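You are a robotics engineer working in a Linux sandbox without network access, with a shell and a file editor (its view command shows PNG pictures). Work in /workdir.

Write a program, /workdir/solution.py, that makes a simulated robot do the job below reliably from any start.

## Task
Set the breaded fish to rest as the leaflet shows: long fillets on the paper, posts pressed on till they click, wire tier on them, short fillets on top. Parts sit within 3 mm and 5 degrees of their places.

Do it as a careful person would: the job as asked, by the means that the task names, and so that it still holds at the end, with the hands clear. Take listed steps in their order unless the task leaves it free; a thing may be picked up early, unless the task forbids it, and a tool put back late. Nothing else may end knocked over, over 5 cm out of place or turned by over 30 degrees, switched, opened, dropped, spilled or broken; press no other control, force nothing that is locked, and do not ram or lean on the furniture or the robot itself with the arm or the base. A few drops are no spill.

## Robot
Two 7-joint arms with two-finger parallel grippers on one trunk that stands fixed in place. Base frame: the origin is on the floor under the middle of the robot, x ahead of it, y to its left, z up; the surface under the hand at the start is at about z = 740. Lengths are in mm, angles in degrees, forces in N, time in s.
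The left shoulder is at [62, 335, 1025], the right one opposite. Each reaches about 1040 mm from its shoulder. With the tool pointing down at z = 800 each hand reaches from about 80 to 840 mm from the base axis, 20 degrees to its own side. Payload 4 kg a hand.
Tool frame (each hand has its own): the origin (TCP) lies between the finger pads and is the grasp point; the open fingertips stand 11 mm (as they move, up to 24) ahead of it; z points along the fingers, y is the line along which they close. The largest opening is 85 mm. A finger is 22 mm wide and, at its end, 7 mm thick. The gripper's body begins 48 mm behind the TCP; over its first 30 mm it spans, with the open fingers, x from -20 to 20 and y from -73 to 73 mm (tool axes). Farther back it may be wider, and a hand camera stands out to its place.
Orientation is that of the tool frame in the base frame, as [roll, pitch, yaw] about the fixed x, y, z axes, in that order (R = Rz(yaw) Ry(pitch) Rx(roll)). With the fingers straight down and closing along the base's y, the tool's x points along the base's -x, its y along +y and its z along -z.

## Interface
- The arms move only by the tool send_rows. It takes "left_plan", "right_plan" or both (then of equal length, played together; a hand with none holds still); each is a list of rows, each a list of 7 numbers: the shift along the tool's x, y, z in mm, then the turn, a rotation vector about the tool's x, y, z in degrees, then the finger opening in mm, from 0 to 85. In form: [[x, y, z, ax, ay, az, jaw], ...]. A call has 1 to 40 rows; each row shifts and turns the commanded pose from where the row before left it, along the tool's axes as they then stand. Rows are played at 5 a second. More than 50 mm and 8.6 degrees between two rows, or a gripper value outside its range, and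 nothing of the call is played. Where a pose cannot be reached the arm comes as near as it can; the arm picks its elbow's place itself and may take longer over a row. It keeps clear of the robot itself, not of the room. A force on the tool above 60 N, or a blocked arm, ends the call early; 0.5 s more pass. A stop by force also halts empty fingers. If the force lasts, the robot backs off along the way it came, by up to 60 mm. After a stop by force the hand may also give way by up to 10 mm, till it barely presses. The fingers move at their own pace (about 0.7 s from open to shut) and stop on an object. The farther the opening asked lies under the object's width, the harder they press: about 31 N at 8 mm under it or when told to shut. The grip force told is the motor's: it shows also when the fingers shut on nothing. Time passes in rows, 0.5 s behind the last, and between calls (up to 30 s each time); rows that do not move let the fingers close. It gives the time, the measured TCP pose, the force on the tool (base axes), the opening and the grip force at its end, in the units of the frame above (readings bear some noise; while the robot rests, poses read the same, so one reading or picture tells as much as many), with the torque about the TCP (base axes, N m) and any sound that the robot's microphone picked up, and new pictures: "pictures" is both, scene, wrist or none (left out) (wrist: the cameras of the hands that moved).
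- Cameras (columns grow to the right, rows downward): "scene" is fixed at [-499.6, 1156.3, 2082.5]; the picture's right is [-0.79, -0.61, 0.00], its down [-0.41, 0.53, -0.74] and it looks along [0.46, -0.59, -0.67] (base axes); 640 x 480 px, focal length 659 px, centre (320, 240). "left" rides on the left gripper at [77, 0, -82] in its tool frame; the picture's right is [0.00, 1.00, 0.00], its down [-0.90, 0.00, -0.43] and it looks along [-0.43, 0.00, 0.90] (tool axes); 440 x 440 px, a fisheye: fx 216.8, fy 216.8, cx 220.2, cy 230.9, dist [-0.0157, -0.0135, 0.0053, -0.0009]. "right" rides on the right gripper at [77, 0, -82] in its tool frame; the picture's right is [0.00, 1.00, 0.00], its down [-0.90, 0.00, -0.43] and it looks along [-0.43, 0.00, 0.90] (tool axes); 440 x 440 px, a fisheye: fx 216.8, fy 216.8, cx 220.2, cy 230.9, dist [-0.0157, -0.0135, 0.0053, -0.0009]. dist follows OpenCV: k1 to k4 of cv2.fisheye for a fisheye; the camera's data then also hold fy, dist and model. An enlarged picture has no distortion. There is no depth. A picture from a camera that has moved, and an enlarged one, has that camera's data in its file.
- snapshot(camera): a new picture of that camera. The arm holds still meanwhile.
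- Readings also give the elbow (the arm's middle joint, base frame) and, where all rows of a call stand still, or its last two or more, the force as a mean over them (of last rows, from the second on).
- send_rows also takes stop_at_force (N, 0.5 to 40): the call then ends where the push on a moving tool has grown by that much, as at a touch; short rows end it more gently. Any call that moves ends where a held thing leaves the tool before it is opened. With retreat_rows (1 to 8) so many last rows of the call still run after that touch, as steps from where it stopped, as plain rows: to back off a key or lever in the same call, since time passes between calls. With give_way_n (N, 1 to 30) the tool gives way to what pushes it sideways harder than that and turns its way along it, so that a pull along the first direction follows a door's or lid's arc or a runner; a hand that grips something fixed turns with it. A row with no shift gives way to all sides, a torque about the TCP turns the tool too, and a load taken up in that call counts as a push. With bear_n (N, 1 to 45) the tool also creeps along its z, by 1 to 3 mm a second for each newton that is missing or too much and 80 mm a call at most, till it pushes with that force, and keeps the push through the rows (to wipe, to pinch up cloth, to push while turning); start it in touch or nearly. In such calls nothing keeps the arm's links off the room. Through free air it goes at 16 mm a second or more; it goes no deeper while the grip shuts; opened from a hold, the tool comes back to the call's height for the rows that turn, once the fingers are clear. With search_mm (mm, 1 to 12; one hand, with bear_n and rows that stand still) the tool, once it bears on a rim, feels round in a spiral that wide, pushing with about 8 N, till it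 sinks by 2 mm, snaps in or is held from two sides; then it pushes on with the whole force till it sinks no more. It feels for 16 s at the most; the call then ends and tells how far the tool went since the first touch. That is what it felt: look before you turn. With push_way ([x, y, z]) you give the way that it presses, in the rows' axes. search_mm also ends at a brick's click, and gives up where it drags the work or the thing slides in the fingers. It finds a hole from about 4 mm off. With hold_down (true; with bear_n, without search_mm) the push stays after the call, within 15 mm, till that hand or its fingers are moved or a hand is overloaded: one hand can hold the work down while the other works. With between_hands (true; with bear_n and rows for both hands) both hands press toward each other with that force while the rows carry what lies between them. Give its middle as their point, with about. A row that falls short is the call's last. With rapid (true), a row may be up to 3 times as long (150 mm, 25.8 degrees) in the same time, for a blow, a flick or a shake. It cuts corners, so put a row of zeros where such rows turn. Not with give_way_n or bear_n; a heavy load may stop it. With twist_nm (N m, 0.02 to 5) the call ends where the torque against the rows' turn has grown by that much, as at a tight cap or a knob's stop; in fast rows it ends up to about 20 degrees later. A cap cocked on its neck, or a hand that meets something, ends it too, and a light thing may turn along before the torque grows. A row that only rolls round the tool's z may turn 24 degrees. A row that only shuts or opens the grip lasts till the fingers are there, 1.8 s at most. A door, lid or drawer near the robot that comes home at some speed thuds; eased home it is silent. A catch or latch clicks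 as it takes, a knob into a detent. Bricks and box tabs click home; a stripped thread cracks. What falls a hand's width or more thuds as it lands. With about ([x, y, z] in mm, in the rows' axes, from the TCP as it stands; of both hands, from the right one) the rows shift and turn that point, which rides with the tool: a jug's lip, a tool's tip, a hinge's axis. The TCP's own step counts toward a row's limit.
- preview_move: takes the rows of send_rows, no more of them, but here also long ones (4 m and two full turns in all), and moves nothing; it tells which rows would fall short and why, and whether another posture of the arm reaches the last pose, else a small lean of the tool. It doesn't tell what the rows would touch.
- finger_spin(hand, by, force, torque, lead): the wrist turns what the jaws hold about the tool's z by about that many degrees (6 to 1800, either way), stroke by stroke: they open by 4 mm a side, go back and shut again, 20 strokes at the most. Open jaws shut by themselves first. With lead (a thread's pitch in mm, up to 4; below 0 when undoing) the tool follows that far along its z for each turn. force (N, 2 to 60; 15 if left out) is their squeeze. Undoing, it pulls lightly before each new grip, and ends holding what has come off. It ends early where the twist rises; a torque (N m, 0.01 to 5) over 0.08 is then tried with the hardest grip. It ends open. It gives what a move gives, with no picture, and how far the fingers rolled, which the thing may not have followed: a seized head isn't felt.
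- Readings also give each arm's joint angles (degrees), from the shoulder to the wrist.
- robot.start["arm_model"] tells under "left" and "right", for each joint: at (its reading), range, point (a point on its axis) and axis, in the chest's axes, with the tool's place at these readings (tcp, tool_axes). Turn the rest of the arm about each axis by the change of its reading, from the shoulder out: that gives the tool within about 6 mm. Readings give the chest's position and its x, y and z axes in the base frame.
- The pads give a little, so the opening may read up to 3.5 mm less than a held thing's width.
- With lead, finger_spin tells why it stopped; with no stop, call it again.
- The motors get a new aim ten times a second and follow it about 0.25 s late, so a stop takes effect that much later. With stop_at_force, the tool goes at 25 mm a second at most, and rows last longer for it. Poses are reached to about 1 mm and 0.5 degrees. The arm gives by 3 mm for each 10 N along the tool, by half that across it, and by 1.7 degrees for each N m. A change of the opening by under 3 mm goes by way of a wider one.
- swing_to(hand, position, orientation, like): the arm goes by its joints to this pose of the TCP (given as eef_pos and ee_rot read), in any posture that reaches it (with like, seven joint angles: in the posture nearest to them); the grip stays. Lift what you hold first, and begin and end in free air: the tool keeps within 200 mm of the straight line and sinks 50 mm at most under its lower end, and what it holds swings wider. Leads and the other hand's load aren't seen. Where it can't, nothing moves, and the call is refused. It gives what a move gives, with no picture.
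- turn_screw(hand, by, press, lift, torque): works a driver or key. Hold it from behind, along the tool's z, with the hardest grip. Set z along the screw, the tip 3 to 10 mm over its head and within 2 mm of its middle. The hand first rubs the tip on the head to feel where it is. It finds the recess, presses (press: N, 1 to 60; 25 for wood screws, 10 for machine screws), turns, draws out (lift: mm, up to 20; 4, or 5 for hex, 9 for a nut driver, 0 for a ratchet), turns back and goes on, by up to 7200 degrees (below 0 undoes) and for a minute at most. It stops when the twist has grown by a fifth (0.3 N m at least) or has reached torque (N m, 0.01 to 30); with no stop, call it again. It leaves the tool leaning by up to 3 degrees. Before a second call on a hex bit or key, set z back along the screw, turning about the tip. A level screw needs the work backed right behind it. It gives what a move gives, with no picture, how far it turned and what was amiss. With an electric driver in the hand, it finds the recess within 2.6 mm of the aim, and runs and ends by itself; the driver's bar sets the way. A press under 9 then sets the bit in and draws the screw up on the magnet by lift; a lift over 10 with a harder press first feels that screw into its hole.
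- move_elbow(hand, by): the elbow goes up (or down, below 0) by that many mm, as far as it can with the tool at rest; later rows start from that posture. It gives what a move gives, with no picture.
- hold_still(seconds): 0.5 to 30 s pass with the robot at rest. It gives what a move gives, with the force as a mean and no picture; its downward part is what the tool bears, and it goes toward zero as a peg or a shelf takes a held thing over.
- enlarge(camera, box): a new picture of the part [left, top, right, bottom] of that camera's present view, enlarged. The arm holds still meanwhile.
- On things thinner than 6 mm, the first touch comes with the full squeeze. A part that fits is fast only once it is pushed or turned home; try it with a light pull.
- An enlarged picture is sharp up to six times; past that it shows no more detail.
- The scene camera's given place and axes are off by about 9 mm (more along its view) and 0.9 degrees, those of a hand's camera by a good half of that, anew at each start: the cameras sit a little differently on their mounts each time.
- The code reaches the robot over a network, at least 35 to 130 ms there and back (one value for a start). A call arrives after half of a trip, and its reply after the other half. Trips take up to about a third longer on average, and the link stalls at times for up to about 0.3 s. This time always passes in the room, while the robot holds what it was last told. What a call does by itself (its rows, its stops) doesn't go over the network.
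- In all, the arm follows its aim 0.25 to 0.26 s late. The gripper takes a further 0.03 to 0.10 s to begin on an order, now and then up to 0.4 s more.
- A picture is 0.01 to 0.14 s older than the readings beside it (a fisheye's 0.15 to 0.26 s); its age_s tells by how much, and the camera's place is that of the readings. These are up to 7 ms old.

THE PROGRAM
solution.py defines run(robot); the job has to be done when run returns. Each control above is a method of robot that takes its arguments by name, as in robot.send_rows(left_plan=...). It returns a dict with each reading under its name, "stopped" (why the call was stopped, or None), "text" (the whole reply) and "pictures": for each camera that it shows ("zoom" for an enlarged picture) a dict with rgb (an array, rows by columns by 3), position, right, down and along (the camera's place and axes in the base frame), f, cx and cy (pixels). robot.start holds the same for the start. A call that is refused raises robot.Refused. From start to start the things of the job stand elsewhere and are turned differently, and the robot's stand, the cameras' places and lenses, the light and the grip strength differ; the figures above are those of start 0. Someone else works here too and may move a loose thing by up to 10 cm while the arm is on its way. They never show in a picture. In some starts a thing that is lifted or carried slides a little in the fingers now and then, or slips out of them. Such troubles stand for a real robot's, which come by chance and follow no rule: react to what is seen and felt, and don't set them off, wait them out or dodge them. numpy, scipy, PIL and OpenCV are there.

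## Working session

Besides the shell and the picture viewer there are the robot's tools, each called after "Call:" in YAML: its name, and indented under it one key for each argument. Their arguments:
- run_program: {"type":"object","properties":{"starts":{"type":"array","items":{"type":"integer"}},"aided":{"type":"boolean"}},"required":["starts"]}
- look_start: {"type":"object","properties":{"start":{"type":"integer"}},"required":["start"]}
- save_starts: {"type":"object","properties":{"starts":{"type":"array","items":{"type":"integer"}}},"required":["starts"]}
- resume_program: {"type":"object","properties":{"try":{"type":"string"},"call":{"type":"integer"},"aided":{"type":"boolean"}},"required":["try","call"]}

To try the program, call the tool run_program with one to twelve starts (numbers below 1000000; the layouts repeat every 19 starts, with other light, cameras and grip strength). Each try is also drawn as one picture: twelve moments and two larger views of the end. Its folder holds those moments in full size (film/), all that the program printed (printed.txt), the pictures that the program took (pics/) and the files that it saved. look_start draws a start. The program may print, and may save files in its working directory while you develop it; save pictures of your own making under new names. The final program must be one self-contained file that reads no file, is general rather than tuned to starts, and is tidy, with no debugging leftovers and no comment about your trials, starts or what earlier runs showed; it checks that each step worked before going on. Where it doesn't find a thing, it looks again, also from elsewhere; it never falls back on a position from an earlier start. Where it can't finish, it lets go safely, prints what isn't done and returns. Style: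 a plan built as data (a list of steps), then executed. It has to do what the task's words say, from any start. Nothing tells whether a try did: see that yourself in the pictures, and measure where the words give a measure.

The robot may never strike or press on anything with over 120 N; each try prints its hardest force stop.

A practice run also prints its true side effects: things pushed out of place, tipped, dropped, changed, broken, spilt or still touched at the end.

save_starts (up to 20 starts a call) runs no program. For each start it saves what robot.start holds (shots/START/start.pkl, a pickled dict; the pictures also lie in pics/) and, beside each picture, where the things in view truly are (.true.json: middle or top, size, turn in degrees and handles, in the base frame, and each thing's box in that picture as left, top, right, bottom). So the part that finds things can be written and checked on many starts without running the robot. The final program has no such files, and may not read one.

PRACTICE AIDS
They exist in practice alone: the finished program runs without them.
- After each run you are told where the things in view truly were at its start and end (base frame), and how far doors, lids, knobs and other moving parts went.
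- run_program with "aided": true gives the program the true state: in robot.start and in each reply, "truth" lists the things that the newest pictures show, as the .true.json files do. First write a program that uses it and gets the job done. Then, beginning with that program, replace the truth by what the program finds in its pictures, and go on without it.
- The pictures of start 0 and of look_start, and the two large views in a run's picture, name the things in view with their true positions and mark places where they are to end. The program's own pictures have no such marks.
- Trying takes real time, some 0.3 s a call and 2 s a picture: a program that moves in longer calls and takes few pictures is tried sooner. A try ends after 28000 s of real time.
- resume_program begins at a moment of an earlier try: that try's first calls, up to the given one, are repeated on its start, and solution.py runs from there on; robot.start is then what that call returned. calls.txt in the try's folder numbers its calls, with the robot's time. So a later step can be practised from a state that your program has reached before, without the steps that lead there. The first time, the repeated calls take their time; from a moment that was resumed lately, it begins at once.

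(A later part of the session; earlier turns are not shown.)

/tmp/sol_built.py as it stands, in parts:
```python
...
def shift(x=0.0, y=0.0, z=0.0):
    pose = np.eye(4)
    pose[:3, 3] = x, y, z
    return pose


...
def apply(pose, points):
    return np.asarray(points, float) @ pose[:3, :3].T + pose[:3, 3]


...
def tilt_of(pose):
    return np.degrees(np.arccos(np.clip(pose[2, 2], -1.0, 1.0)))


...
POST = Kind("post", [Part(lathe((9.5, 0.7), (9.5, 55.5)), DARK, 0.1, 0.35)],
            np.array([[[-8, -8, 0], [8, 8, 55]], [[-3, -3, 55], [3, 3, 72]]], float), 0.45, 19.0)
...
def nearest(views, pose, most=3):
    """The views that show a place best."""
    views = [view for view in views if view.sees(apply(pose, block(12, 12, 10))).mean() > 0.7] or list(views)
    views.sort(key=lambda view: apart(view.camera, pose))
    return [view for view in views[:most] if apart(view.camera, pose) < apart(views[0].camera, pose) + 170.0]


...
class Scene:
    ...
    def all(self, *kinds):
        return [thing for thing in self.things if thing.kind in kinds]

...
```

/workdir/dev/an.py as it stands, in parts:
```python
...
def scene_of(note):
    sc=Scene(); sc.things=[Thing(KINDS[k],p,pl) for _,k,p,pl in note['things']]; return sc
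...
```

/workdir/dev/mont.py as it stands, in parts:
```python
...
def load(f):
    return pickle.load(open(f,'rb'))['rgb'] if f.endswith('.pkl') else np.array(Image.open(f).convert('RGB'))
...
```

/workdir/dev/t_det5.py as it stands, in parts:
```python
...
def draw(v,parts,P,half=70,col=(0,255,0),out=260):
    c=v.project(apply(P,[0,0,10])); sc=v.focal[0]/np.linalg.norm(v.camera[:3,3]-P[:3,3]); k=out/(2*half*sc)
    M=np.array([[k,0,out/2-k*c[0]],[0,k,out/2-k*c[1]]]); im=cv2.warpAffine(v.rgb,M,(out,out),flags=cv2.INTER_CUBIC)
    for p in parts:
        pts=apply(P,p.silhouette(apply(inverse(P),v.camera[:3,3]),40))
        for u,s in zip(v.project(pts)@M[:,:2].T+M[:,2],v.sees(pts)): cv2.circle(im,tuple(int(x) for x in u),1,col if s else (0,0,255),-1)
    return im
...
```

Call:
run_program:
  starts: [240,242,243,244,245,246,247,248,249,250]
  aided: true

```text
start 240: the program ran to its end; ended at 1147 s after 594 calls; force stops 0; side effects: none; picture: runs/024_start240/film.png
truly, at the start (base frame, mm): lined resting pan middle [468.0, 71.0, 750.0], turned -163.0 degrees; upper wire tier middle [463.0, 557.0, 769.0], turned 79.0 degrees; long breaded fillet middle [526.0, -148.0, 762.0], turned -87.0 degrees; long breaded fillet middle [518.0, -216.0, 762.0], turned 88.0 degrees; long breaded fillet middle [525.0, -361.0, 762.0], turned -93.0 degrees; long breaded fillet middle [501.0, -431.0, 750.0], turned -93.0 degrees; short breaded fillet middle [391.0, -122.0, 762.0], turned 96.0 degrees; short breaded fillet middle [371.0, -216.0, 762.0], turned 88.0 degrees; short breaded fillet middle [379.0, -284.0, 762.0], turned -92.0 degrees; short breaded fillet middle [349.0, -374.0, 762.0], turned -113.0 degrees; rack post middle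 [473.0, 319.0, 784.0], turned -144.0 degrees; rack post middle [376.0, 360.0, 784.0], turned 102.0 degrees; rack post middle [296.0, 252.0, 776.0], turned 74.0 degrees; rack post middle [652.0, 371.0, 776.0], turned -33.0 degrees; black dredging tray middle [460.0, -250.0, 756.0], turned -90.0 degrees; resting stand leaflet middle [787.0, 218.0, 873.0], turned -93.0 degrees
truly, at the end (base frame, mm): lined resting pan middle [468.0, 71.0, 750.0], turned -163.0 degrees; upper wire tier middle [468.0, 73.0, 824.0], turned 17.0 degrees; long breaded fillet middle [497.0, 80.0, 757.0], turned -163.0 degrees; long breaded fillet middle [553.0, 97.0, 757.0], turned -163.0 degrees; long breaded fillet middle [441.0, 63.0, 757.0], turned -162.0 degrees; long breaded fillet middle [382.0, 47.0, 757.0], turned -162.0 degrees; short breaded fillet middle [382.0, 45.0, 819.0], turned -163.0 degrees; short breaded fillet middle [554.0, 97.0, 819.0], turned -163.0 degrees; short breaded fillet middle [498.0, 80.0, 819.0], turned -163.0 degrees; short breaded fillet middle [439.0, 64.0, 819.0], turned -163.0 degrees; rack post middle [626.0, 33.0, 783.0], turned -160.0 degrees; rack post middle [310.0, 110.0, 783.0], turned 59.0 degrees; rack post middle [358.0, -49.0, 783.0], turned 45.0 degrees; rack post middle [578.0, 192.0, 783.0], turned -46.0 degrees; white drying board middle [448.0, 452.0, 750.0], turned -88.0 degrees; black dredging tray middle [460.0, -250.0, 756.0], turned -90.0 degrees
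DROP post [484. 205. 841.] call 208
press post 1 on till it clicks: dropped on purpose
The fish is set to rest.
calls 595 pics 133 t 1146.6 cpu 140

start 242: the program ran to its end; ended at 1057 s after 531 calls; force stops 0; side effects: none; picture: runs/024_start242/film.png
truly, at the start (base frame, mm): lined resting pan middle [563.0, 126.0, 750.0], turned -180.0 degrees; upper wire tier middle [660.0, 478.0, 769.0], turned 174.0 degrees; long breaded fillet middle [661.0, -176.0, 762.0], turned 83.0 degrees; long breaded fillet middle [668.0, -266.0, 762.0], turned 88.0 degrees; long breaded fillet middle [667.0, -83.0, 750.0], turned -68.0 degrees; long breaded fillet middle [668.0, -402.0, 762.0], turned 93.0 degrees; short breaded fillet middle [529.0, -198.0, 762.0], turned -87.0 degrees; short breaded fillet middle [418.0, -387.0, 750.0], turned 4.0 degrees; short breaded fillet middle [526.0, -300.0, 762.0], turned 130.0 degrees; short breaded fillet middle [587.0, -489.0, 750.0], turned -123.0 degrees; rack post middle [651.0, 284.0, 784.0], turned -19.0 degrees; rack post middle [432.0, 268.0, 776.0], turned -143.0 degrees; rack post middle [760.0, -4.0, 776.0], turned 125.0 degrees; rack post middle [426.0, 348.0, 776.0], turned 23.0 degrees; black dredging tray middle [610.0, -300.0, 756.0], turned -90.0 degrees; white drying board middle [627.0, 399.0, 750.0], turned -89.0 degrees
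truly, at the end (base frame, mm): lined resting pan middle [563.0, 126.0, 750.0], turned -180.0 degrees; upper wire tier middle [562.0, 127.0, 824.0], turned -179.0 degrees; long breaded fillet middle [472.0, 125.0, 757.0], turned -180.0 degrees; long breaded fillet middle [532.0, 126.0, 757.0], turned -179.0 degrees; long breaded fillet middle [653.0, 127.0, 757.0], turned -179.0 degrees; long breaded fillet middle [592.0, 126.0, 757.0], turned -180.0 degrees; short breaded fillet middle [652.0, 126.0, 819.0], turned -180.0 degrees; short breaded fillet middle [472.0, 126.0, 819.0], turned -180.0 degrees; short breaded fillet middle [592.0, 128.0, 819.0], turned -180.0 degrees; short breaded fillet middle [534.0, 126.0, 819.0], turned -180.0 degrees; rack post middle [702.0, 210.0, 783.0], turned -18.0 degrees; rack post middle [423.0, 42.0, 783.0], turned -172.0 degrees; rack post middle [703.0, 44.0, 783.0], turned 125.0 degrees; rack post middle [422.0, 208.0, 783.0], turned 1.0 degrees; black dredging tray middle [610.0, -300.0, 756.0], turned -90.0 degrees; white drying board middle [627.0, 399.0, 750.0], turned -89.0 degrees
DROP post [479. 245. 841.] call 274
press post 4 on till it clicks: dropped on purpose
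The fish is set to rest.
calls 532 pics 121 t 1057.5 cpu 166

start 243: the program ran to its end; ended at 1204 s after 605 calls; force stops 0; side effects: none; picture: runs/024_start243/film.png
truly, at the start (base frame, mm): lined resting pan middle [594.0, 155.0, 750.0], turned -88.0 degrees; upper wire tier middle [621.0, 577.0, 769.0], turned 153.0 degrees; long breaded fillet middle [626.0, -98.0, 762.0], turned -87.0 degrees; long breaded fillet middle [641.0, -166.0, 762.0], turned -83.0 degrees; long breaded fillet middle [592.0, -399.0, 750.0], turned 91.0 degrees; long breaded fillet middle [638.0, -299.0, 762.0], turned -94.0 degrees; short breaded fillet middle [422.0, -104.0, 762.0], turned 5.0 degrees; short breaded fillet middle [392.0, 44.0, 750.0], turned 62.0 degrees; short breaded fillet middle [473.0, -216.0, 762.0], turned -61.0 degrees; short breaded fillet middle [449.0, -392.0, 750.0], turned 127.0 degrees; rack post middle [368.0, 417.0, 776.0], turned 121.0 degrees; rack post middle [739.0, 319.0, 776.0], turned 171.0 degrees; rack post middle [407.0, 273.0, 776.0], turned 94.0 degrees; rack post middle [380.0, 346.0, 776.0], turned -42.0 degrees; black dredging tray middle [560.0, -200.0, 756.0], turned -90.0 degrees; white drying board middle [567.0, 504.0, 750.0], turned -93.0 degrees
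truly, at the end (base frame, mm): lined resting pan middle [594.0, 155.0, 750.0], turned -88.0 degrees; upper wire tier middle [594.0, 155.0, 824.0], turned 93.0 degrees; long breaded fillet middle [591.0, 245.0, 757.0], turned -87.0 degrees; long breaded fillet middle [595.0, 126.0, 757.0], turned -87.0 degrees; long breaded fillet middle [599.0, 65.0, 757.0], turned -88.0 degrees; long breaded fillet middle [593.0, 185.0, 757.0], turned -87.0 degrees; short breaded fillet middle [598.0, 65.0, 819.0], turned -88.0 degrees; short breaded fillet middle [592.0, 184.0, 819.0], turned -88.0 degrees; short breaded fillet middle [590.0, 245.0, 819.0], turned -88.0 degrees; short breaded fillet middle [595.0, 125.0, 819.0], turned -88.0 degrees; rack post middle [517.0, 11.0, 783.0], turned 78.0 degrees; rack post middle [671.0, 298.0, 783.0], turned 174.0 degrees; rack post middle [505.0, 291.0, 783.0], turned 96.0 degrees; rack post middle [683.0, 18.0, 783.0], turned -70.0 degrees; white drying board middle [567.0, 504.0, 750.0], turned -93.0 degrees; black dredging tray middle [560.0, -200.0, 756.0], turned -90.0 degrees
DROP tier [600. 257. 864.] call 293
set the wire tier on the posts: dropped on purpose
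The fish is set to rest.
calls 606 pics 130 t 1204.3 cpu 145

start 244: the program ran to its end; ended at 2908 s after 1133 calls; force stops 0; side effects: none; picture: runs/024_start244/film.png
truly, at the start (base frame, mm): lined resting pan middle [457.0, 100.0, 750.0], turned -179.0 degrees; upper wire tier middle [543.0, 565.0, 769.0], turned -12.0 degrees; long breaded fillet middle [534.0, -99.0, 762.0], turned -88.0 degrees; long breaded fillet middle [526.0, -167.0, 762.0], turned 87.0 degrees; long breaded fillet middle [533.0, -235.0, 762.0], turned -93.0 degrees; long breaded fillet middle [524.0, -303.0, 762.0], turned 92.0 degrees; short breaded fillet middle [399.0, -72.0, 762.0], turned -94.0 degrees; short breaded fillet middle [372.0, -141.0, 762.0], turned -87.0 degrees; short breaded fillet middle [386.0, -233.0, 762.0], turned -93.0 degrees; short breaded fillet middle [377.0, -301.0, 762.0], turned 92.0 degrees; rack post middle [521.0, 253.0, 776.0], turned -76.0 degrees; rack post middle [551.0, 298.0, 776.0], turned -104.0 degrees; rack post middle [469.0, 251.0, 776.0], turned -157.0 degrees; rack post middle [646.0, 244.0, 776.0], turned -5.0 degrees; black dredging tray middle [467.0, -200.0, 756.0], turned -91.0 degrees; resting stand leaflet middle [794.0, 114.0, 873.0], turned -86.0 degrees
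truly, at the end (base frame, mm): lined resting pan middle [458.0, 99.0, 750.0], turned -179.0 degrees; upper wire tier middle [543.0, 565.0, 769.0], turned -12.0 degrees; long breaded fillet middle [427.0, 98.0, 757.0], turned -179.0 degrees; long breaded fillet middle [368.0, 97.0, 757.0], turned -179.0 degrees; long breaded fillet middle [488.0, 101.0, 757.0], turned -179.0 degrees; long breaded fillet middle [547.0, 102.0, 757.0], turned -179.0 degrees; short breaded fillet middle [399.0, -72.0, 762.0], turned -94.0 degrees; short breaded fillet middle [372.0, -141.0, 762.0], turned -87.0 degrees; short breaded fillet middle [386.0, -233.0, 762.0], turned -93.0 degrees; short breaded fillet middle [377.0, -301.0, 762.0], turned 92.0 degrees; rack post middle [596.0, 186.0, 783.0], turned -74.0 degrees; rack post middle [393.0, 164.0, 756.0], turned -173.0 degrees; rack post middle [320.0, 13.0, 783.0], turned 160.0 degrees; rack post middle [599.0, 20.0, 783.0], turned -4.0 degrees; white drying board middle [454.0, 507.0, 750.0], turned -84.0 degrees; black dredging tray middle [467.0, -200.0, 756.0], turned -91.0 degrees
DROP post [428. 117. 843.] call 257
press post 4 on till it clicks: dropped on purpose
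press post 4 on till it clicks: the hands cannot get at a post
press post 4 on till it clicks: the hands cannot get at a post
Not in sight: post
press post 4 on till it clicks: no post is in sight
press post 4 on till it clicks: the hands cannot get at a post
Not in sight: post
press post 4 on till it clicks: no post is in sight
Not in sight: post
press post 4 on till it clicks: no post is in sight
Not in sight: post
press post 4 on till it clicks: no post is in sight
press post 4 on till it clicks: the hands cannot get at a post
press post 4 on till it clicks: the hands cannot get at a post
press post 4 on till it clicks: the hands cannot get at a post
press post 4 on till it clicks: the hands cannot get at a post
Not done: press post 4 on till it clicks, and the 8 steps after it.
calls 1134 pics 388 t 2907.5 cpu 1404

start 245: the program ran to its end; ended at 1365 s after 724 calls; force stops 0; side effects: none; picture: runs/024_start245/film.png
truly, at the start (base frame, mm): lined resting pan middle [566.0, 53.0, 750.0], turned -92.0 degrees; upper wire tier middle [613.0, 484.0, 769.0], turned -30.0 degrees; long breaded fillet middle [645.0, -203.0, 762.0], turned -88.0 degrees; long breaded fillet middle [618.0, -266.0, 762.0], turned 88.0 degrees; long breaded fillet middle [626.0, -334.0, 762.0], turned -92.0 degrees; long breaded fillet middle [679.0, -480.0, 750.0], turned -93.0 degrees; short breaded fillet middle [479.0, -198.0, 762.0], turned -87.0 degrees; short breaded fillet middle [471.0, -266.0, 762.0], turned 88.0 degrees; short breaded fillet middle [369.0, -259.0, 750.0], turned -170.0 degrees; short breaded fillet middle [489.0, -419.0, 762.0], turned 109.0 degrees; rack post middle [383.0, 60.0, 776.0], turned -120.0 degrees; rack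 post middle [735.0, 223.0, 776.0], turned 13.0 degrees; rack post middle [722.0, -13.0, 776.0], turned -47.0 degrees; rack post middle [529.0, 227.0, 762.0], turned -20.0 degrees; black dredging tray middle [560.0, -300.0, 756.0], turned -90.0 degrees; resting stand leaflet middle [909.0, 65.0, 873.0], turned -96.0 degrees
truly, at the end (base frame, mm): lined resting pan middle [566.0, 53.0, 750.0], turned -92.0 degrees; upper wire tier middle [565.0, 53.0, 824.0], turned -92.0 degrees; long breaded fillet middle [565.0, 83.0, 757.0], turned -91.0 degrees; long breaded fillet middle [565.0, 23.0, 757.0], turned -91.0 degrees; long breaded fillet middle [568.0, 143.0, 757.0], turned -91.0 degrees; long breaded fillet middle [563.0, -38.0, 757.0], turned -91.0 degrees; short breaded fillet middle [567.0, 84.0, 819.0], turned -92.0 degrees; short breaded fillet middle [567.0, 143.0, 819.0], turned -92.0 degrees; short breaded fillet middle [564.0, -36.0, 819.0], turned -92.0 degrees; short breaded fillet middle [566.0, 23.0, 819.0], turned -92.0 degrees; rack post middle [487.0, 195.0, 783.0], turned -122.0 degrees; rack post middle [479.0, -85.0, 783.0], turned -18.0 degrees; rack post middle [645.0, -89.0, 783.0], turned -48.0 degrees; rack post middle [653.0, 191.0, 783.0], turned 37.0 degrees; black dredging tray middle [560.0, -300.0, 756.0], turned -90.0 degrees; white drying board middle [564.0, 405.0, 750.0], turned -85.0 degrees
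DROP tier [589. 286. 865.] call 401
set the wire tier on the posts: dropped on purpose
The fish is set to rest.
calls 725 pics 176 t 1364.5 cpu 224

start 246: the program ran to its end; ended at 1359 s after 666 calls; force stops 0; side effects: none; picture: runs/024_start246/film.png
truly, at the start (base frame, mm): lined resting pan middle [560.0, 101.0, 750.0], turned -93.0 degrees; upper wire tier middle [543.0, 519.0, 769.0], turned 39.0 degrees; long breaded fillet middle [576.0, -148.0, 762.0], turned -87.0 degrees; long breaded fillet middle [568.0, -216.0, 762.0], turned 88.0 degrees; long breaded fillet middle [576.0, -284.0, 762.0], turned -92.0 degrees; long breaded fillet middle [568.0, -352.0, 762.0], turned 93.0 degrees; short breaded fillet middle [399.0, -166.0, 762.0], turned -37.0 degrees; short breaded fillet middle [417.0, -267.0, 762.0], turned 112.0 degrees; short breaded fillet middle [484.0, -453.0, 750.0], turned 173.0 degrees; short breaded fillet middle [421.0, -352.0, 762.0], turned 93.0 degrees; rack post middle [633.0, 314.0, 784.0], turned 108.0 degrees; rack post middle [342.0, 257.0, 776.0], turned -30.0 degrees; rack post middle [465.0, 321.0, 784.0], turned -43.0 degrees; rack post middle [363.0, 197.0, 776.0], turned -46.0 degrees; black dredging tray middle [510.0, -250.0, 756.0], turned -90.0 degrees
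truly, at the end (base frame, mm): lined resting pan middle [560.0, 101.0, 750.0], turned -93.0 degrees; upper wire tier middle [561.0, 102.0, 824.0], turned 87.0 degrees; long breaded fillet middle [564.0, 191.0, 757.0], turned -93.0 degrees; long breaded fillet middle [561.0, 130.0, 757.0], turned -93.0 degrees; long breaded fillet middle [555.0, 12.0, 757.0], turned -92.0 degrees; long breaded fillet middle [558.0, 71.0, 757.0], turned -93.0 degrees; short breaded fillet middle [564.0, 192.0, 819.0], turned -93.0 degrees; short breaded fillet middle [559.0, 72.0, 819.0], turned -93.0 degrees; short breaded fillet middle [556.0, 13.0, 819.0], turned -93.0 degrees; short breaded fillet middle [562.0, 131.0, 819.0], turned -93.0 degrees; rack post middle [650.0, 236.0, 783.0], turned 105.0 degrees; rack post middle [470.0, -34.0, 783.0], turned -63.0 degrees; rack post middle [484.0, 245.0, 783.0], turned -46.0 degrees; rack post middle [636.0, -43.0, 783.0], turned -79.0 degrees; white drying board middle [519.0, 440.0, 750.0], turned -92.0 degrees; black dredging tray middle [510.0, -250.0, 756.0], turned -90.0 degrees
lay long fillet 2 on the paper: the fingers came down on something
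DROP tier [557. 190. 864.] call 432
set the wire tier on the posts: dropped on purpose
The fish is set to rest.
calls 667 pics 167 t 1359.2 cpu 363

start 247: the program ran to its end; ended at 3198 s after 1257 calls; force stops 0; side effects: none; picture: runs/024_start247/film.png
truly, at the start (base frame, mm): lined resting pan middle [465.0, 55.0, 750.0], turned -90.0 degrees; upper wire tier middle [440.0, 467.0, 769.0], turned 79.0 degrees; long breaded fillet middle [526.0, -198.0, 762.0], turned -87.0 degrees; long breaded fillet middle [518.0, -266.0, 762.0], turned 88.0 degrees; long breaded fillet middle [549.0, -483.0, 750.0], turned 77.0 degrees; long breaded fillet middle [506.0, -366.0, 762.0], turned 91.0 degrees; short breaded fillet middle [298.0, -116.0, 750.0], turned -64.0 degrees; short breaded fillet middle [371.0, -266.0, 762.0], turned 88.0 degrees; short breaded fillet middle [379.0, -334.0, 762.0], turned -92.0 degrees; short breaded fillet middle [355.0, -422.0, 762.0], turned 103.0 degrees; rack post middle [264.0, 334.0, 776.0], turned -131.0 degrees; rack post middle [282.0, -51.0, 776.0], turned 117.0 degrees; rack post middle [333.0, 161.0, 776.0], turned -170.0 degrees; rack post middle [611.0, 199.0, 776.0], turned -102.0 degrees; black dredging tray middle [460.0, -300.0, 756.0], turned -90.0 degrees; resting stand leaflet middle [805.0, 139.0, 873.0], turned -80.0 degrees
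truly, at the end (base frame, mm): lined resting pan middle [465.0, 55.0, 750.0], turned -90.0 degrees; upper wire tier middle [440.0, 467.0, 769.0], turned 79.0 degrees; long breaded fillet middle [464.0, 25.0, 757.0], turned -90.0 degrees; long breaded fillet middle [466.0, 85.0, 757.0], turned -90.0 degrees; long breaded fillet middle [466.0, -35.0, 757.0], turned -90.0 degrees; long breaded fillet middle [466.0, 145.0, 757.0], turned -90.0 degrees; short breaded fillet middle [298.0, -116.0, 750.0], turned -64.0 degrees; short breaded fillet middle [371.0, -266.0, 762.0], turned 88.0 degrees; short breaded fillet middle [379.0, -334.0, 762.0], turned -92.0 degrees; short breaded fillet middle [355.0, -422.0, 762.0], turned 103.0 degrees; rack post middle [548.0, -85.0, 783.0], turned -132.0 degrees; rack post middle [524.0, -14.0, 756.0], turned -101.0 degrees; rack post middle [382.0, 195.0, 783.0], turned -170.0 degrees; rack post middle [548.0, 195.0, 783.0], turned -103.0 degrees; black dredging tray middle [460.0, -300.0, 756.0], turned -90.0 degrees; white drying board middle [465.0, 384.0, 750.0], turned -87.0 degrees
DROP post [482.  27. 842.] call 289
press post 3 on till it clicks: dropped on purpose
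Not in sight: post
press post 4 on till it clicks: no post is in sight
press post 4 on till it clicks: the hands cannot get at a post
Not in sight: post
press post 4 on till it clicks: no post is in sight
press post 4 on till it clicks: the hands cannot get at a post
Not in sight: post
press post 4 on till it clicks: no post is in sight
press post 4 on till it clicks: the hands cannot get at a post
Not in sight: post
press post 4 on till it clicks: no post is in sight
press post 4 on till it clicks: the hands cannot get at a post
Not in sight: post
press post 4 on till it clicks: no post is in sight
press post 4 on till it clicks: the hands cannot get at a post
Not in sight: post
press post 4 on till it clicks: no post is in sight
press post 4 on till it clicks: the hands cannot get at a post
Not done: press post 4 on till it clicks, and the 8 steps after it.
calls 1258 pics 460 t 3197.5 cpu 1450

start 248: the program ran to its end; ended at 3025 s after 1182 calls; force stops 0; side effects: none; picture: runs/024_start248/film.png
truly, at the start (base frame, mm): lined resting pan middle [615.0, 155.0, 750.0], turned -90.0 degrees; upper wire tier middle [646.0, 574.0, 769.0], turned 16.0 degrees; long breaded fillet middle [690.0, -84.0, 762.0], turned 76.0 degrees; long breaded fillet middle [668.0, -166.0, 762.0], turned 88.0 degrees; long breaded fillet middle [676.0, -234.0, 762.0], turned -92.0 degrees; long breaded fillet middle [668.0, -302.0, 762.0], turned 93.0 degrees; short breaded fillet middle [451.0, 3.0, 750.0], turned 135.0 degrees; short breaded fillet middle [521.0, -166.0, 762.0], turned 88.0 degrees; short breaded fillet middle [529.0, -234.0, 762.0], turned -92.0 degrees; short breaded fillet middle [521.0, -302.0, 762.0], turned 93.0 degrees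; rack post middle [440.0, 153.0, 776.0], turned 116.0 degrees; rack post middle [531.0, 391.0, 784.0], turned -17.0 degrees; rack post middle [454.0, 379.0, 784.0], turned -51.0 degrees; rack post middle [780.0, 216.0, 776.0], turned 157.0 degrees; black dredging tray middle [610.0, -200.0, 756.0], turned -90.0 degrees
truly, at the end (base frame, mm): lined resting pan middle [615.0, 155.0, 750.0], turned -90.0 degrees; upper wire tier middle [646.0, 574.0, 769.0], turned 16.0 degrees; long breaded fillet middle [616.0, 66.0, 757.0], turned -90.0 degrees; long breaded fillet middle [614.0, 246.0, 757.0], turned -89.0 degrees; long breaded fillet middle [615.0, 185.0, 757.0], turned -90.0 degrees; long breaded fillet middle [616.0, 125.0, 757.0], turned -90.0 degrees; short breaded fillet middle [451.0, 3.0, 750.0], turned 135.0 degrees; short breaded fillet middle [521.0, -166.0, 762.0], turned 88.0 degrees; short breaded fillet middle [529.0, -234.0, 762.0], turned -92.0 degrees; short breaded fillet middle [521.0, -302.0, 762.0], turned 93.0 degrees; rack post middle [560.0, 155.0, 756.0], turned 94.0 degrees; rack post middle [698.0, 295.0, 783.0], turned -33.0 degrees; rack post middle [532.0, 295.0, 783.0], turned -66.0 degrees; rack post middle [698.0, 15.0, 783.0], turned 143.0 degrees; white drying board middle [607.0, 483.0, 750.0], turned -89.0 degrees; black dredging tray middle [610.0, -200.0, 756.0], turned -90.0 degrees
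lay long fillet 4 on the paper: the fingers did not close on a long fillet
DROP post [519. 139. 842.] call 357
press post 4 on till it clicks: dropped on purpose
Not in sight: post
press post 4 on till it clicks: no post is in sight
press post 4 on till it clicks: the hands cannot get at a post
Not in sight: post
press post 4 on till it clicks: no post is in sight
Not in sight: post
press post 4 on till it clicks: no post is in sight
Not in sight: post
press post 4 on till it clicks: no post is in sight
press post 4 on till it clicks: the hands cannot get at a post
Not in sight: post
press post 4 on till it clicks: no post is in sight
Not in sight: post
press post 4 on till it clicks: no post is in sight
Not in sight: post
press post 4 on till it clicks: no post is in sight
Not in sight: post
press post 4 on till it clicks: no post is in sight
Not in sight: post
press post 4 on till it clicks: no post is in sight
Not done: press post 4 on till it clicks, and the 8 steps after it.
calls 1183 pics 423 t 3025.2 cpu 1642

start 249: the program ran to its end; ended at 1829 s after 875 calls; force stops 0; side effects: none; picture: runs/024_start249/film.png
truly, at the start (base frame, mm): lined resting pan middle [515.0, 55.0, 750.0], turned -90.0 degrees; upper wire tier middle [486.0, 516.0, 769.0], turned 49.0 degrees; long breaded fillet middle [576.0, -198.0, 762.0], turned -87.0 degrees; long breaded fillet middle [568.0, -266.0, 762.0], turned 88.0 degrees; long breaded fillet middle [455.0, -487.0, 750.0], turned 75.0 degrees; long breaded fillet middle [642.0, -376.0, 762.0], turned 16.0 degrees; short breaded fillet middle [429.0, -198.0, 762.0], turned -87.0 degrees; short breaded fillet middle [656.0, -82.0, 750.0], turned -177.0 degrees; short breaded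 fillet middle [429.0, -334.0, 762.0], turned -92.0 degrees; short breaded fillet middle [421.0, -402.0, 762.0], turned 93.0 degrees; rack post middle [695.0, 238.0, 776.0], turned -159.0 degrees; rack post middle [684.0, 121.0, 776.0], turned 80.0 degrees; rack post middle [384.0, 84.0, 776.0], turned -14.0 degrees; rack post middle [327.0, 214.0, 776.0], turned -168.0 degrees; black dredging tray middle [510.0, -300.0, 756.0], turned -90.0 degrees; white drying board middle [505.0, 390.0, 750.0], turned -90.0 degrees
truly, at the end (base frame, mm): lined resting pan middle [514.0, 64.0, 750.0], turned -90.0 degrees; upper wire tier middle [514.0, 64.0, 824.0], turned 90.0 degrees; long breaded fillet middle [515.0, 154.0, 757.0], turned -89.0 degrees; long breaded fillet middle [515.0, 93.0, 757.0], turned -90.0 degrees; long breaded fillet middle [515.0, -27.0, 757.0], turned -90.0 degrees; long breaded fillet middle [515.0, 33.0, 757.0], turned -90.0 degrees; short breaded fillet middle [515.0, 35.0, 819.0], turned -90.0 degrees; short breaded fillet middle [514.0, -26.0, 819.0], turned -90.0 degrees; short breaded fillet middle [514.0, 94.0, 819.0], turned -90.0 degrees; short breaded fillet middle [514.0, 154.0, 819.0], turned -90.0 degrees; rack post middle [598.0, 204.0, 783.0], turned -159.0 degrees; rack post middle [597.0, -76.0, 783.0], turned 64.0 degrees; rack post middle [431.0, -76.0, 783.0], turned -29.0 degrees; rack post middle [432.0, 204.0, 783.0], turned 177.0 degrees; black dredging tray middle [510.0, -300.0, 756.0], turned -90.0 degrees; white drying board middle [505.0, 390.0, 750.0], turned -90.0 degrees
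make room round the pan: the right arm was stopped: stopped in row 7 (right hand): the held thing left the tool; the commanded pose is now the measured one
DROP tier [514.  56. 853.] call 482
set the wire tier on the posts: dropped on purpose
The fish is set to rest.
calls 876 pics 236 t 1828.6 cpu 402

start 250: the program ran to its end; ended at 1088 s after 545 calls; force stops 0; side effects: none; picture: runs/024_start250/film.png
truly, at the start (base frame, mm): lined resting pan middle [563.0, 61.0, 750.0], turned -92.0 degrees; upper wire tier middle [496.0, 446.0, 769.0], turned -10.0 degrees; long breaded fillet middle [576.0, -198.0, 762.0], turned -87.0 degrees; long breaded fillet middle [568.0, -266.0, 762.0], turned 88.0 degrees; long breaded fillet middle [576.0, -334.0, 762.0], turned -92.0 degrees; long breaded fillet middle [568.0, -402.0, 762.0], turned 93.0 degrees; short breaded fillet middle [334.0, -113.0, 750.0], turned -27.0 degrees; short breaded fillet middle [433.0, -176.0, 762.0], turned -63.0 degrees; short breaded fillet middle [397.0, -373.0, 762.0], turned 26.0 degrees; short breaded fillet middle [421.0, -498.0, 750.0], turned -60.0 degrees; rack post middle [388.0, 60.0, 776.0], turned -80.0 degrees; rack post middle [348.0, 286.0, 784.0], turned -142.0 degrees; rack post middle [451.0, 298.0, 784.0], turned 24.0 degrees; rack post middle [682.0, 301.0, 776.0], turned 155.0 degrees; black dredging tray middle [510.0, -300.0, 756.0], turned -90.0 degrees; white drying board middle [505.0, 390.0, 750.0], turned -90.0 degrees
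truly, at the end (base frame, mm): lined resting pan middle [563.0, 61.0, 750.0], turned -92.0 degrees; upper wire tier middle [562.0, 63.0, 824.0], turned -92.0 degrees; long breaded fillet middle [566.0, 151.0, 757.0], turned -92.0 degrees; long breaded fillet middle [561.0, -29.0, 757.0], turned -92.0 degrees; long breaded fillet middle [561.0, 33.0, 757.0], turned -92.0 degrees; long breaded fillet middle [565.0, 91.0, 757.0], turned -92.0 degrees; short breaded fillet middle [564.0, 91.0, 819.0], turned -92.0 degrees; short breaded fillet middle [559.0, -28.0, 819.0], turned -92.0 degrees; short breaded fillet middle [566.0, 152.0, 819.0], turned -92.0 degrees; short breaded fillet middle [561.0, 32.0, 819.0], turned -92.0 degrees; rack post middle [640.0, -82.0, 783.0], turned -112.0 degrees; rack post middle [474.0, -75.0, 783.0], turned -175.0 degrees; rack post middle [486.0, 205.0, 783.0], turned 11.0 degrees; rack post middle [651.0, 198.0, 783.0], turned 138.0 degrees; black dredging tray middle [510.0, -300.0, 756.0], turned -90.0 degrees; white drying board middle [505.0, 390.0, 750.0], turned -90.0 degrees
DROP post [467. 264. 841.] call 244
press post 2 on till it clicks: dropped on purpose
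The fish is set to rest.
calls 546 pics 126 t 1087.7 cpu 124
```

```bash
cd /workdir/dev; export OMP_NUM_THREADS=1 OPENBLAS_NUM_THREADS=1; timeout 200 python3 -u show.py 024_start246 notes 100 135 | cut -c1-200 | grep -B6 -A1 'raised'; timeout 200 python3 -u show.py 024_start248 notes 140 260 | cut -c1-200 | grep -B5 -A8 'raised'; cat > t_pp.py <<'E'
from show import *
g=load(sys.argv[1]); lo=int(sys.argv[2]); ims=[]
for n in g.notes:
    if n['name']=='take_stock' and n['calls'][1]>lo:
        views=[g.by[v[1]] for v in n['args'][0]]; sc=scene_of(n)
        T=[x for v in views for x in v.truth if 'post' in x['name'] and x['tilt']>20][0]
        P=[t for t in sc.all(POST) if t.place is None]
        print(n['calls'][1],len(views),T['centre'],[(apply(t.pose,[0,0,36]).round(),round(tilt_of(t.pose))) for t in P])
        if len(views)>10 and not ims:
            for v in nearest(views,shift(*T['centre']),6): ims.append(draw(v,P,1.5,1.3))
            break
while len(ims)%3: ims.append(ims[0]*0)
cv2.imwrite('/workdir/my/a.png',np.vstack([np.hstack(ims[i:i+3]) for i in range(0,len(ims),3)])[...,::-1])
E
timeout 200 python3 -u t_pp.py 024_start248 357
```

```text
212  watch long fillet moved [0.4 0.  0. ] -0.2 err [ 0.2  0.2 -0.1] -0.2 q 0.92 0.23
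212  lay_fillet ['long fillet', 2] -> True
212  choose long fillet at [690. -84. 752.] right jaw 52.0 lean 0 cost 3.4 
214  watch long fillet moved [0.1 1.3 0. ] 0.5 err [-0.2  0.9  0.5] -0.5 q 0.74 0.29
216  watch long fillet moved [ 0.  -0.4  0. ] -0.1 err [-0.2  0.5  0.5] -0.6 q 0.80 0.29
220 t478 take [] -> raised Lost('the fingers did not close on a long fillet')
220 t478 lay_fillet ['long fillet', 3] -> raised Lost('the fingers did not close on a long fillet')
222 t481 recover [] -> 
255  take_stock [('pa', 615, 155), ('le', 861, 225), ('tr', 609, -198), ('lo', 615, 245), ('lo', 615, 185), ('lo', 615, 125), ('ti', 647, 574), ('lo', 658, -153), ('sh', 521, -301), ('sh', 529, -235),
255  find_parts [] -> True
255  choose long fillet at [ 658. -153.  752.] right jaw 58.0 lean 0 cost 0.0 
258  watch long fillet moved [ 0.1 -0.1  0. ] -0.0 err [-0.  -0.8  0.5] 0.6 q 0.71 0.34
260  watch long fillet moved [ 0.1 -0.1  0. ] -0.3 err [ 0.  -0.8  0.5] 0.3 q 0.76 0.25
393 10 [560.0, 155.0, 756.0] []
434 28 [560.0, 155.0, 756.0] []
```

View /workdir/my/a.png

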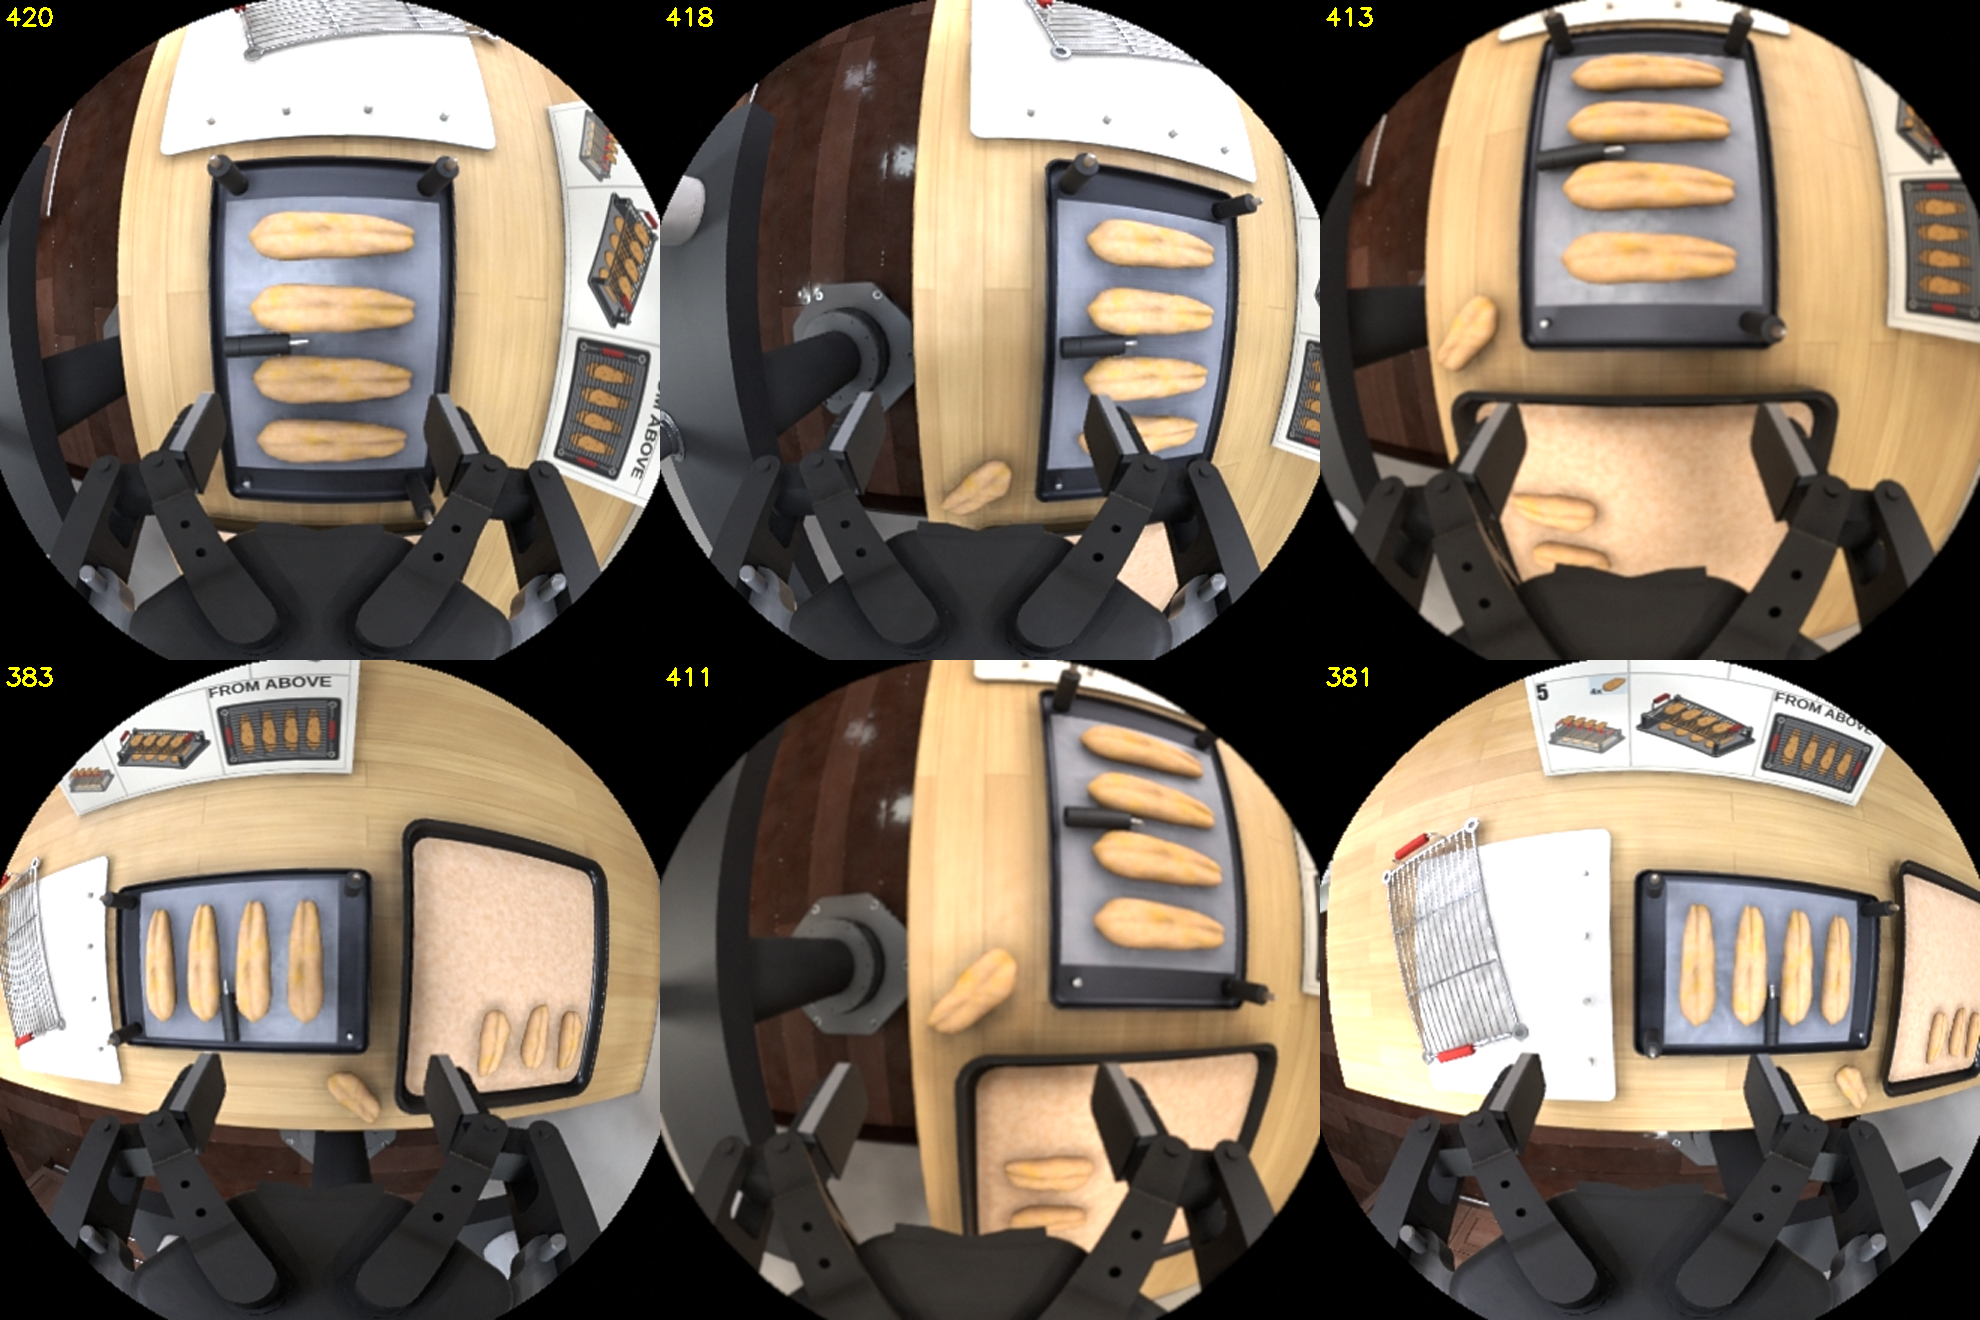

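```bash
cd /workdir/dev; ls; wc -l *.py | tail -60; cat mk.sh
```

```text
a_core.py
an.py
b_arm.py
c_view.py
cam.py
d_fit.py
devtail.py
e_shapes.py
ed.py
exp_tier.py
f_scene.py
g_plan.py
h_job.py
inject.py
inject2.py
inject3.py
leaf.py
mk.sh
mkcal.py
mont.py
mounts.pkl
off.py
p1.py
p2.py
p3.py
p4.py
p5.py
probe_base.py
rec.py
show.py
solution_018.py
stock.py
t_a.py
t_ad.py
t_askew.py
t_b.py
t_cal.py
t_cal2.py
t_cal3.py
t_det.py
t_det2.py
t_det3.py
t_det4.py
t_det5.py
t_det6.py
t_droop.py
t_e.py
t_e2.py
t_e3.py
t_edge.py
t_end.py
t_flip.py
t_h.py
t_ik.py
t_j.py
t_jt.py
t_l2.py
t_l3.py
t_lf.py
t_ly.py
t_m2.py
t_m3.py
t_m4.py
t_m5.py
t_m6.py
t_m7.py
t_model.py
t_mos.py
t_mv.py
t_n.py
t_order.py
t_p2.py
t_pic.py
t_plan.py
t_post.py
t_pp.py
t_pr.py
t_pr2.py
t_prof.py
t_q.py
t_q2.py
t_q3.py
t_q4.py
t_q5.py
t_rel.py
t_rob0.py
t_rob1.py
t_rob2.py
t_rob3.py
t_roll.py
t_route.py
t_s1.py
t_s10.py
t_s2.py
t_s3.py
t_s4.py
t_s5.py
t_s6.py
t_s7.py
t_s8.py
t_s9.py
t_scan.py
t_sl.py
t_sl2.py
t_slide.py
t_sum.py
t_sw.py
t_sw2.py
t_tq.py
t_tr.py
t_truth.py
t_w.py
truth.py
truth018.txt
     8 t_j.py
     9 t_jt.py
    16 t_l2.py
    10 t_l3.py
    10 t_lf.py
    20 t_ly.py
    23 t_m2.py
    32 t_m3.py
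    18 t_m4.py
    17 t_m5.py
     5 t_m6.py
    22 t_m7.py
    28 t_model.py
    12 t_mos.py
    13 t_mv.py
    13 t_n.py
     4 t_order.py
    19 t_p2.py
     7 t_pic.py
    37 t_plan.py
    14 t_post.py
    13 t_pp.py
    16 t_pr.py
    13 t_pr2.py
    25 t_prof.py
    14 t_q.py
    11 t_q2.py
    15 t_q3.py
    15 t_q4.py
    13 t_q5.py
     7 t_rel.py
    10 t_rob0.py
    12 t_rob1.py
    30 t_rob2.py
    10 t_rob3.py
    10 t_roll.py
    42 t_route.py
     8 t_s1.py
    13 t_s10.py
    17 t_s2.py
     8 t_s3.py
    24 t_s4.py
    12 t_s5.py
    13 t_s6.py
     5 t_s7.py
    20 t_s8.py
    10 t_s9.py
    18 t_scan.py
    11 t_sl.py
    14 t_sl2.py
    20 t_slide.py
     7 t_sum.py
    17 t_sw.py
     7 t_sw2.py
     9 t_tq.py
    12 t_tr.py
    22 t_truth.py
    13 t_w.py
     6 truth.py
  5210 total
#!/bin/bash
cd /workdir/dev; cat a_core.py b_arm.py c_view.py d_fit.py e_shapes.py f_scene.py g_plan.py h_job.py > ../solution.py
[ "$1" = final ] || cat devtail.py >> ../solution.py
case "$1" in inject*) cat $1.py >> ../solution.py;; esac
python3 -c "import ast;ast.parse(open('/workdir/solution.py').read())"; wc -l ../solution.py
```

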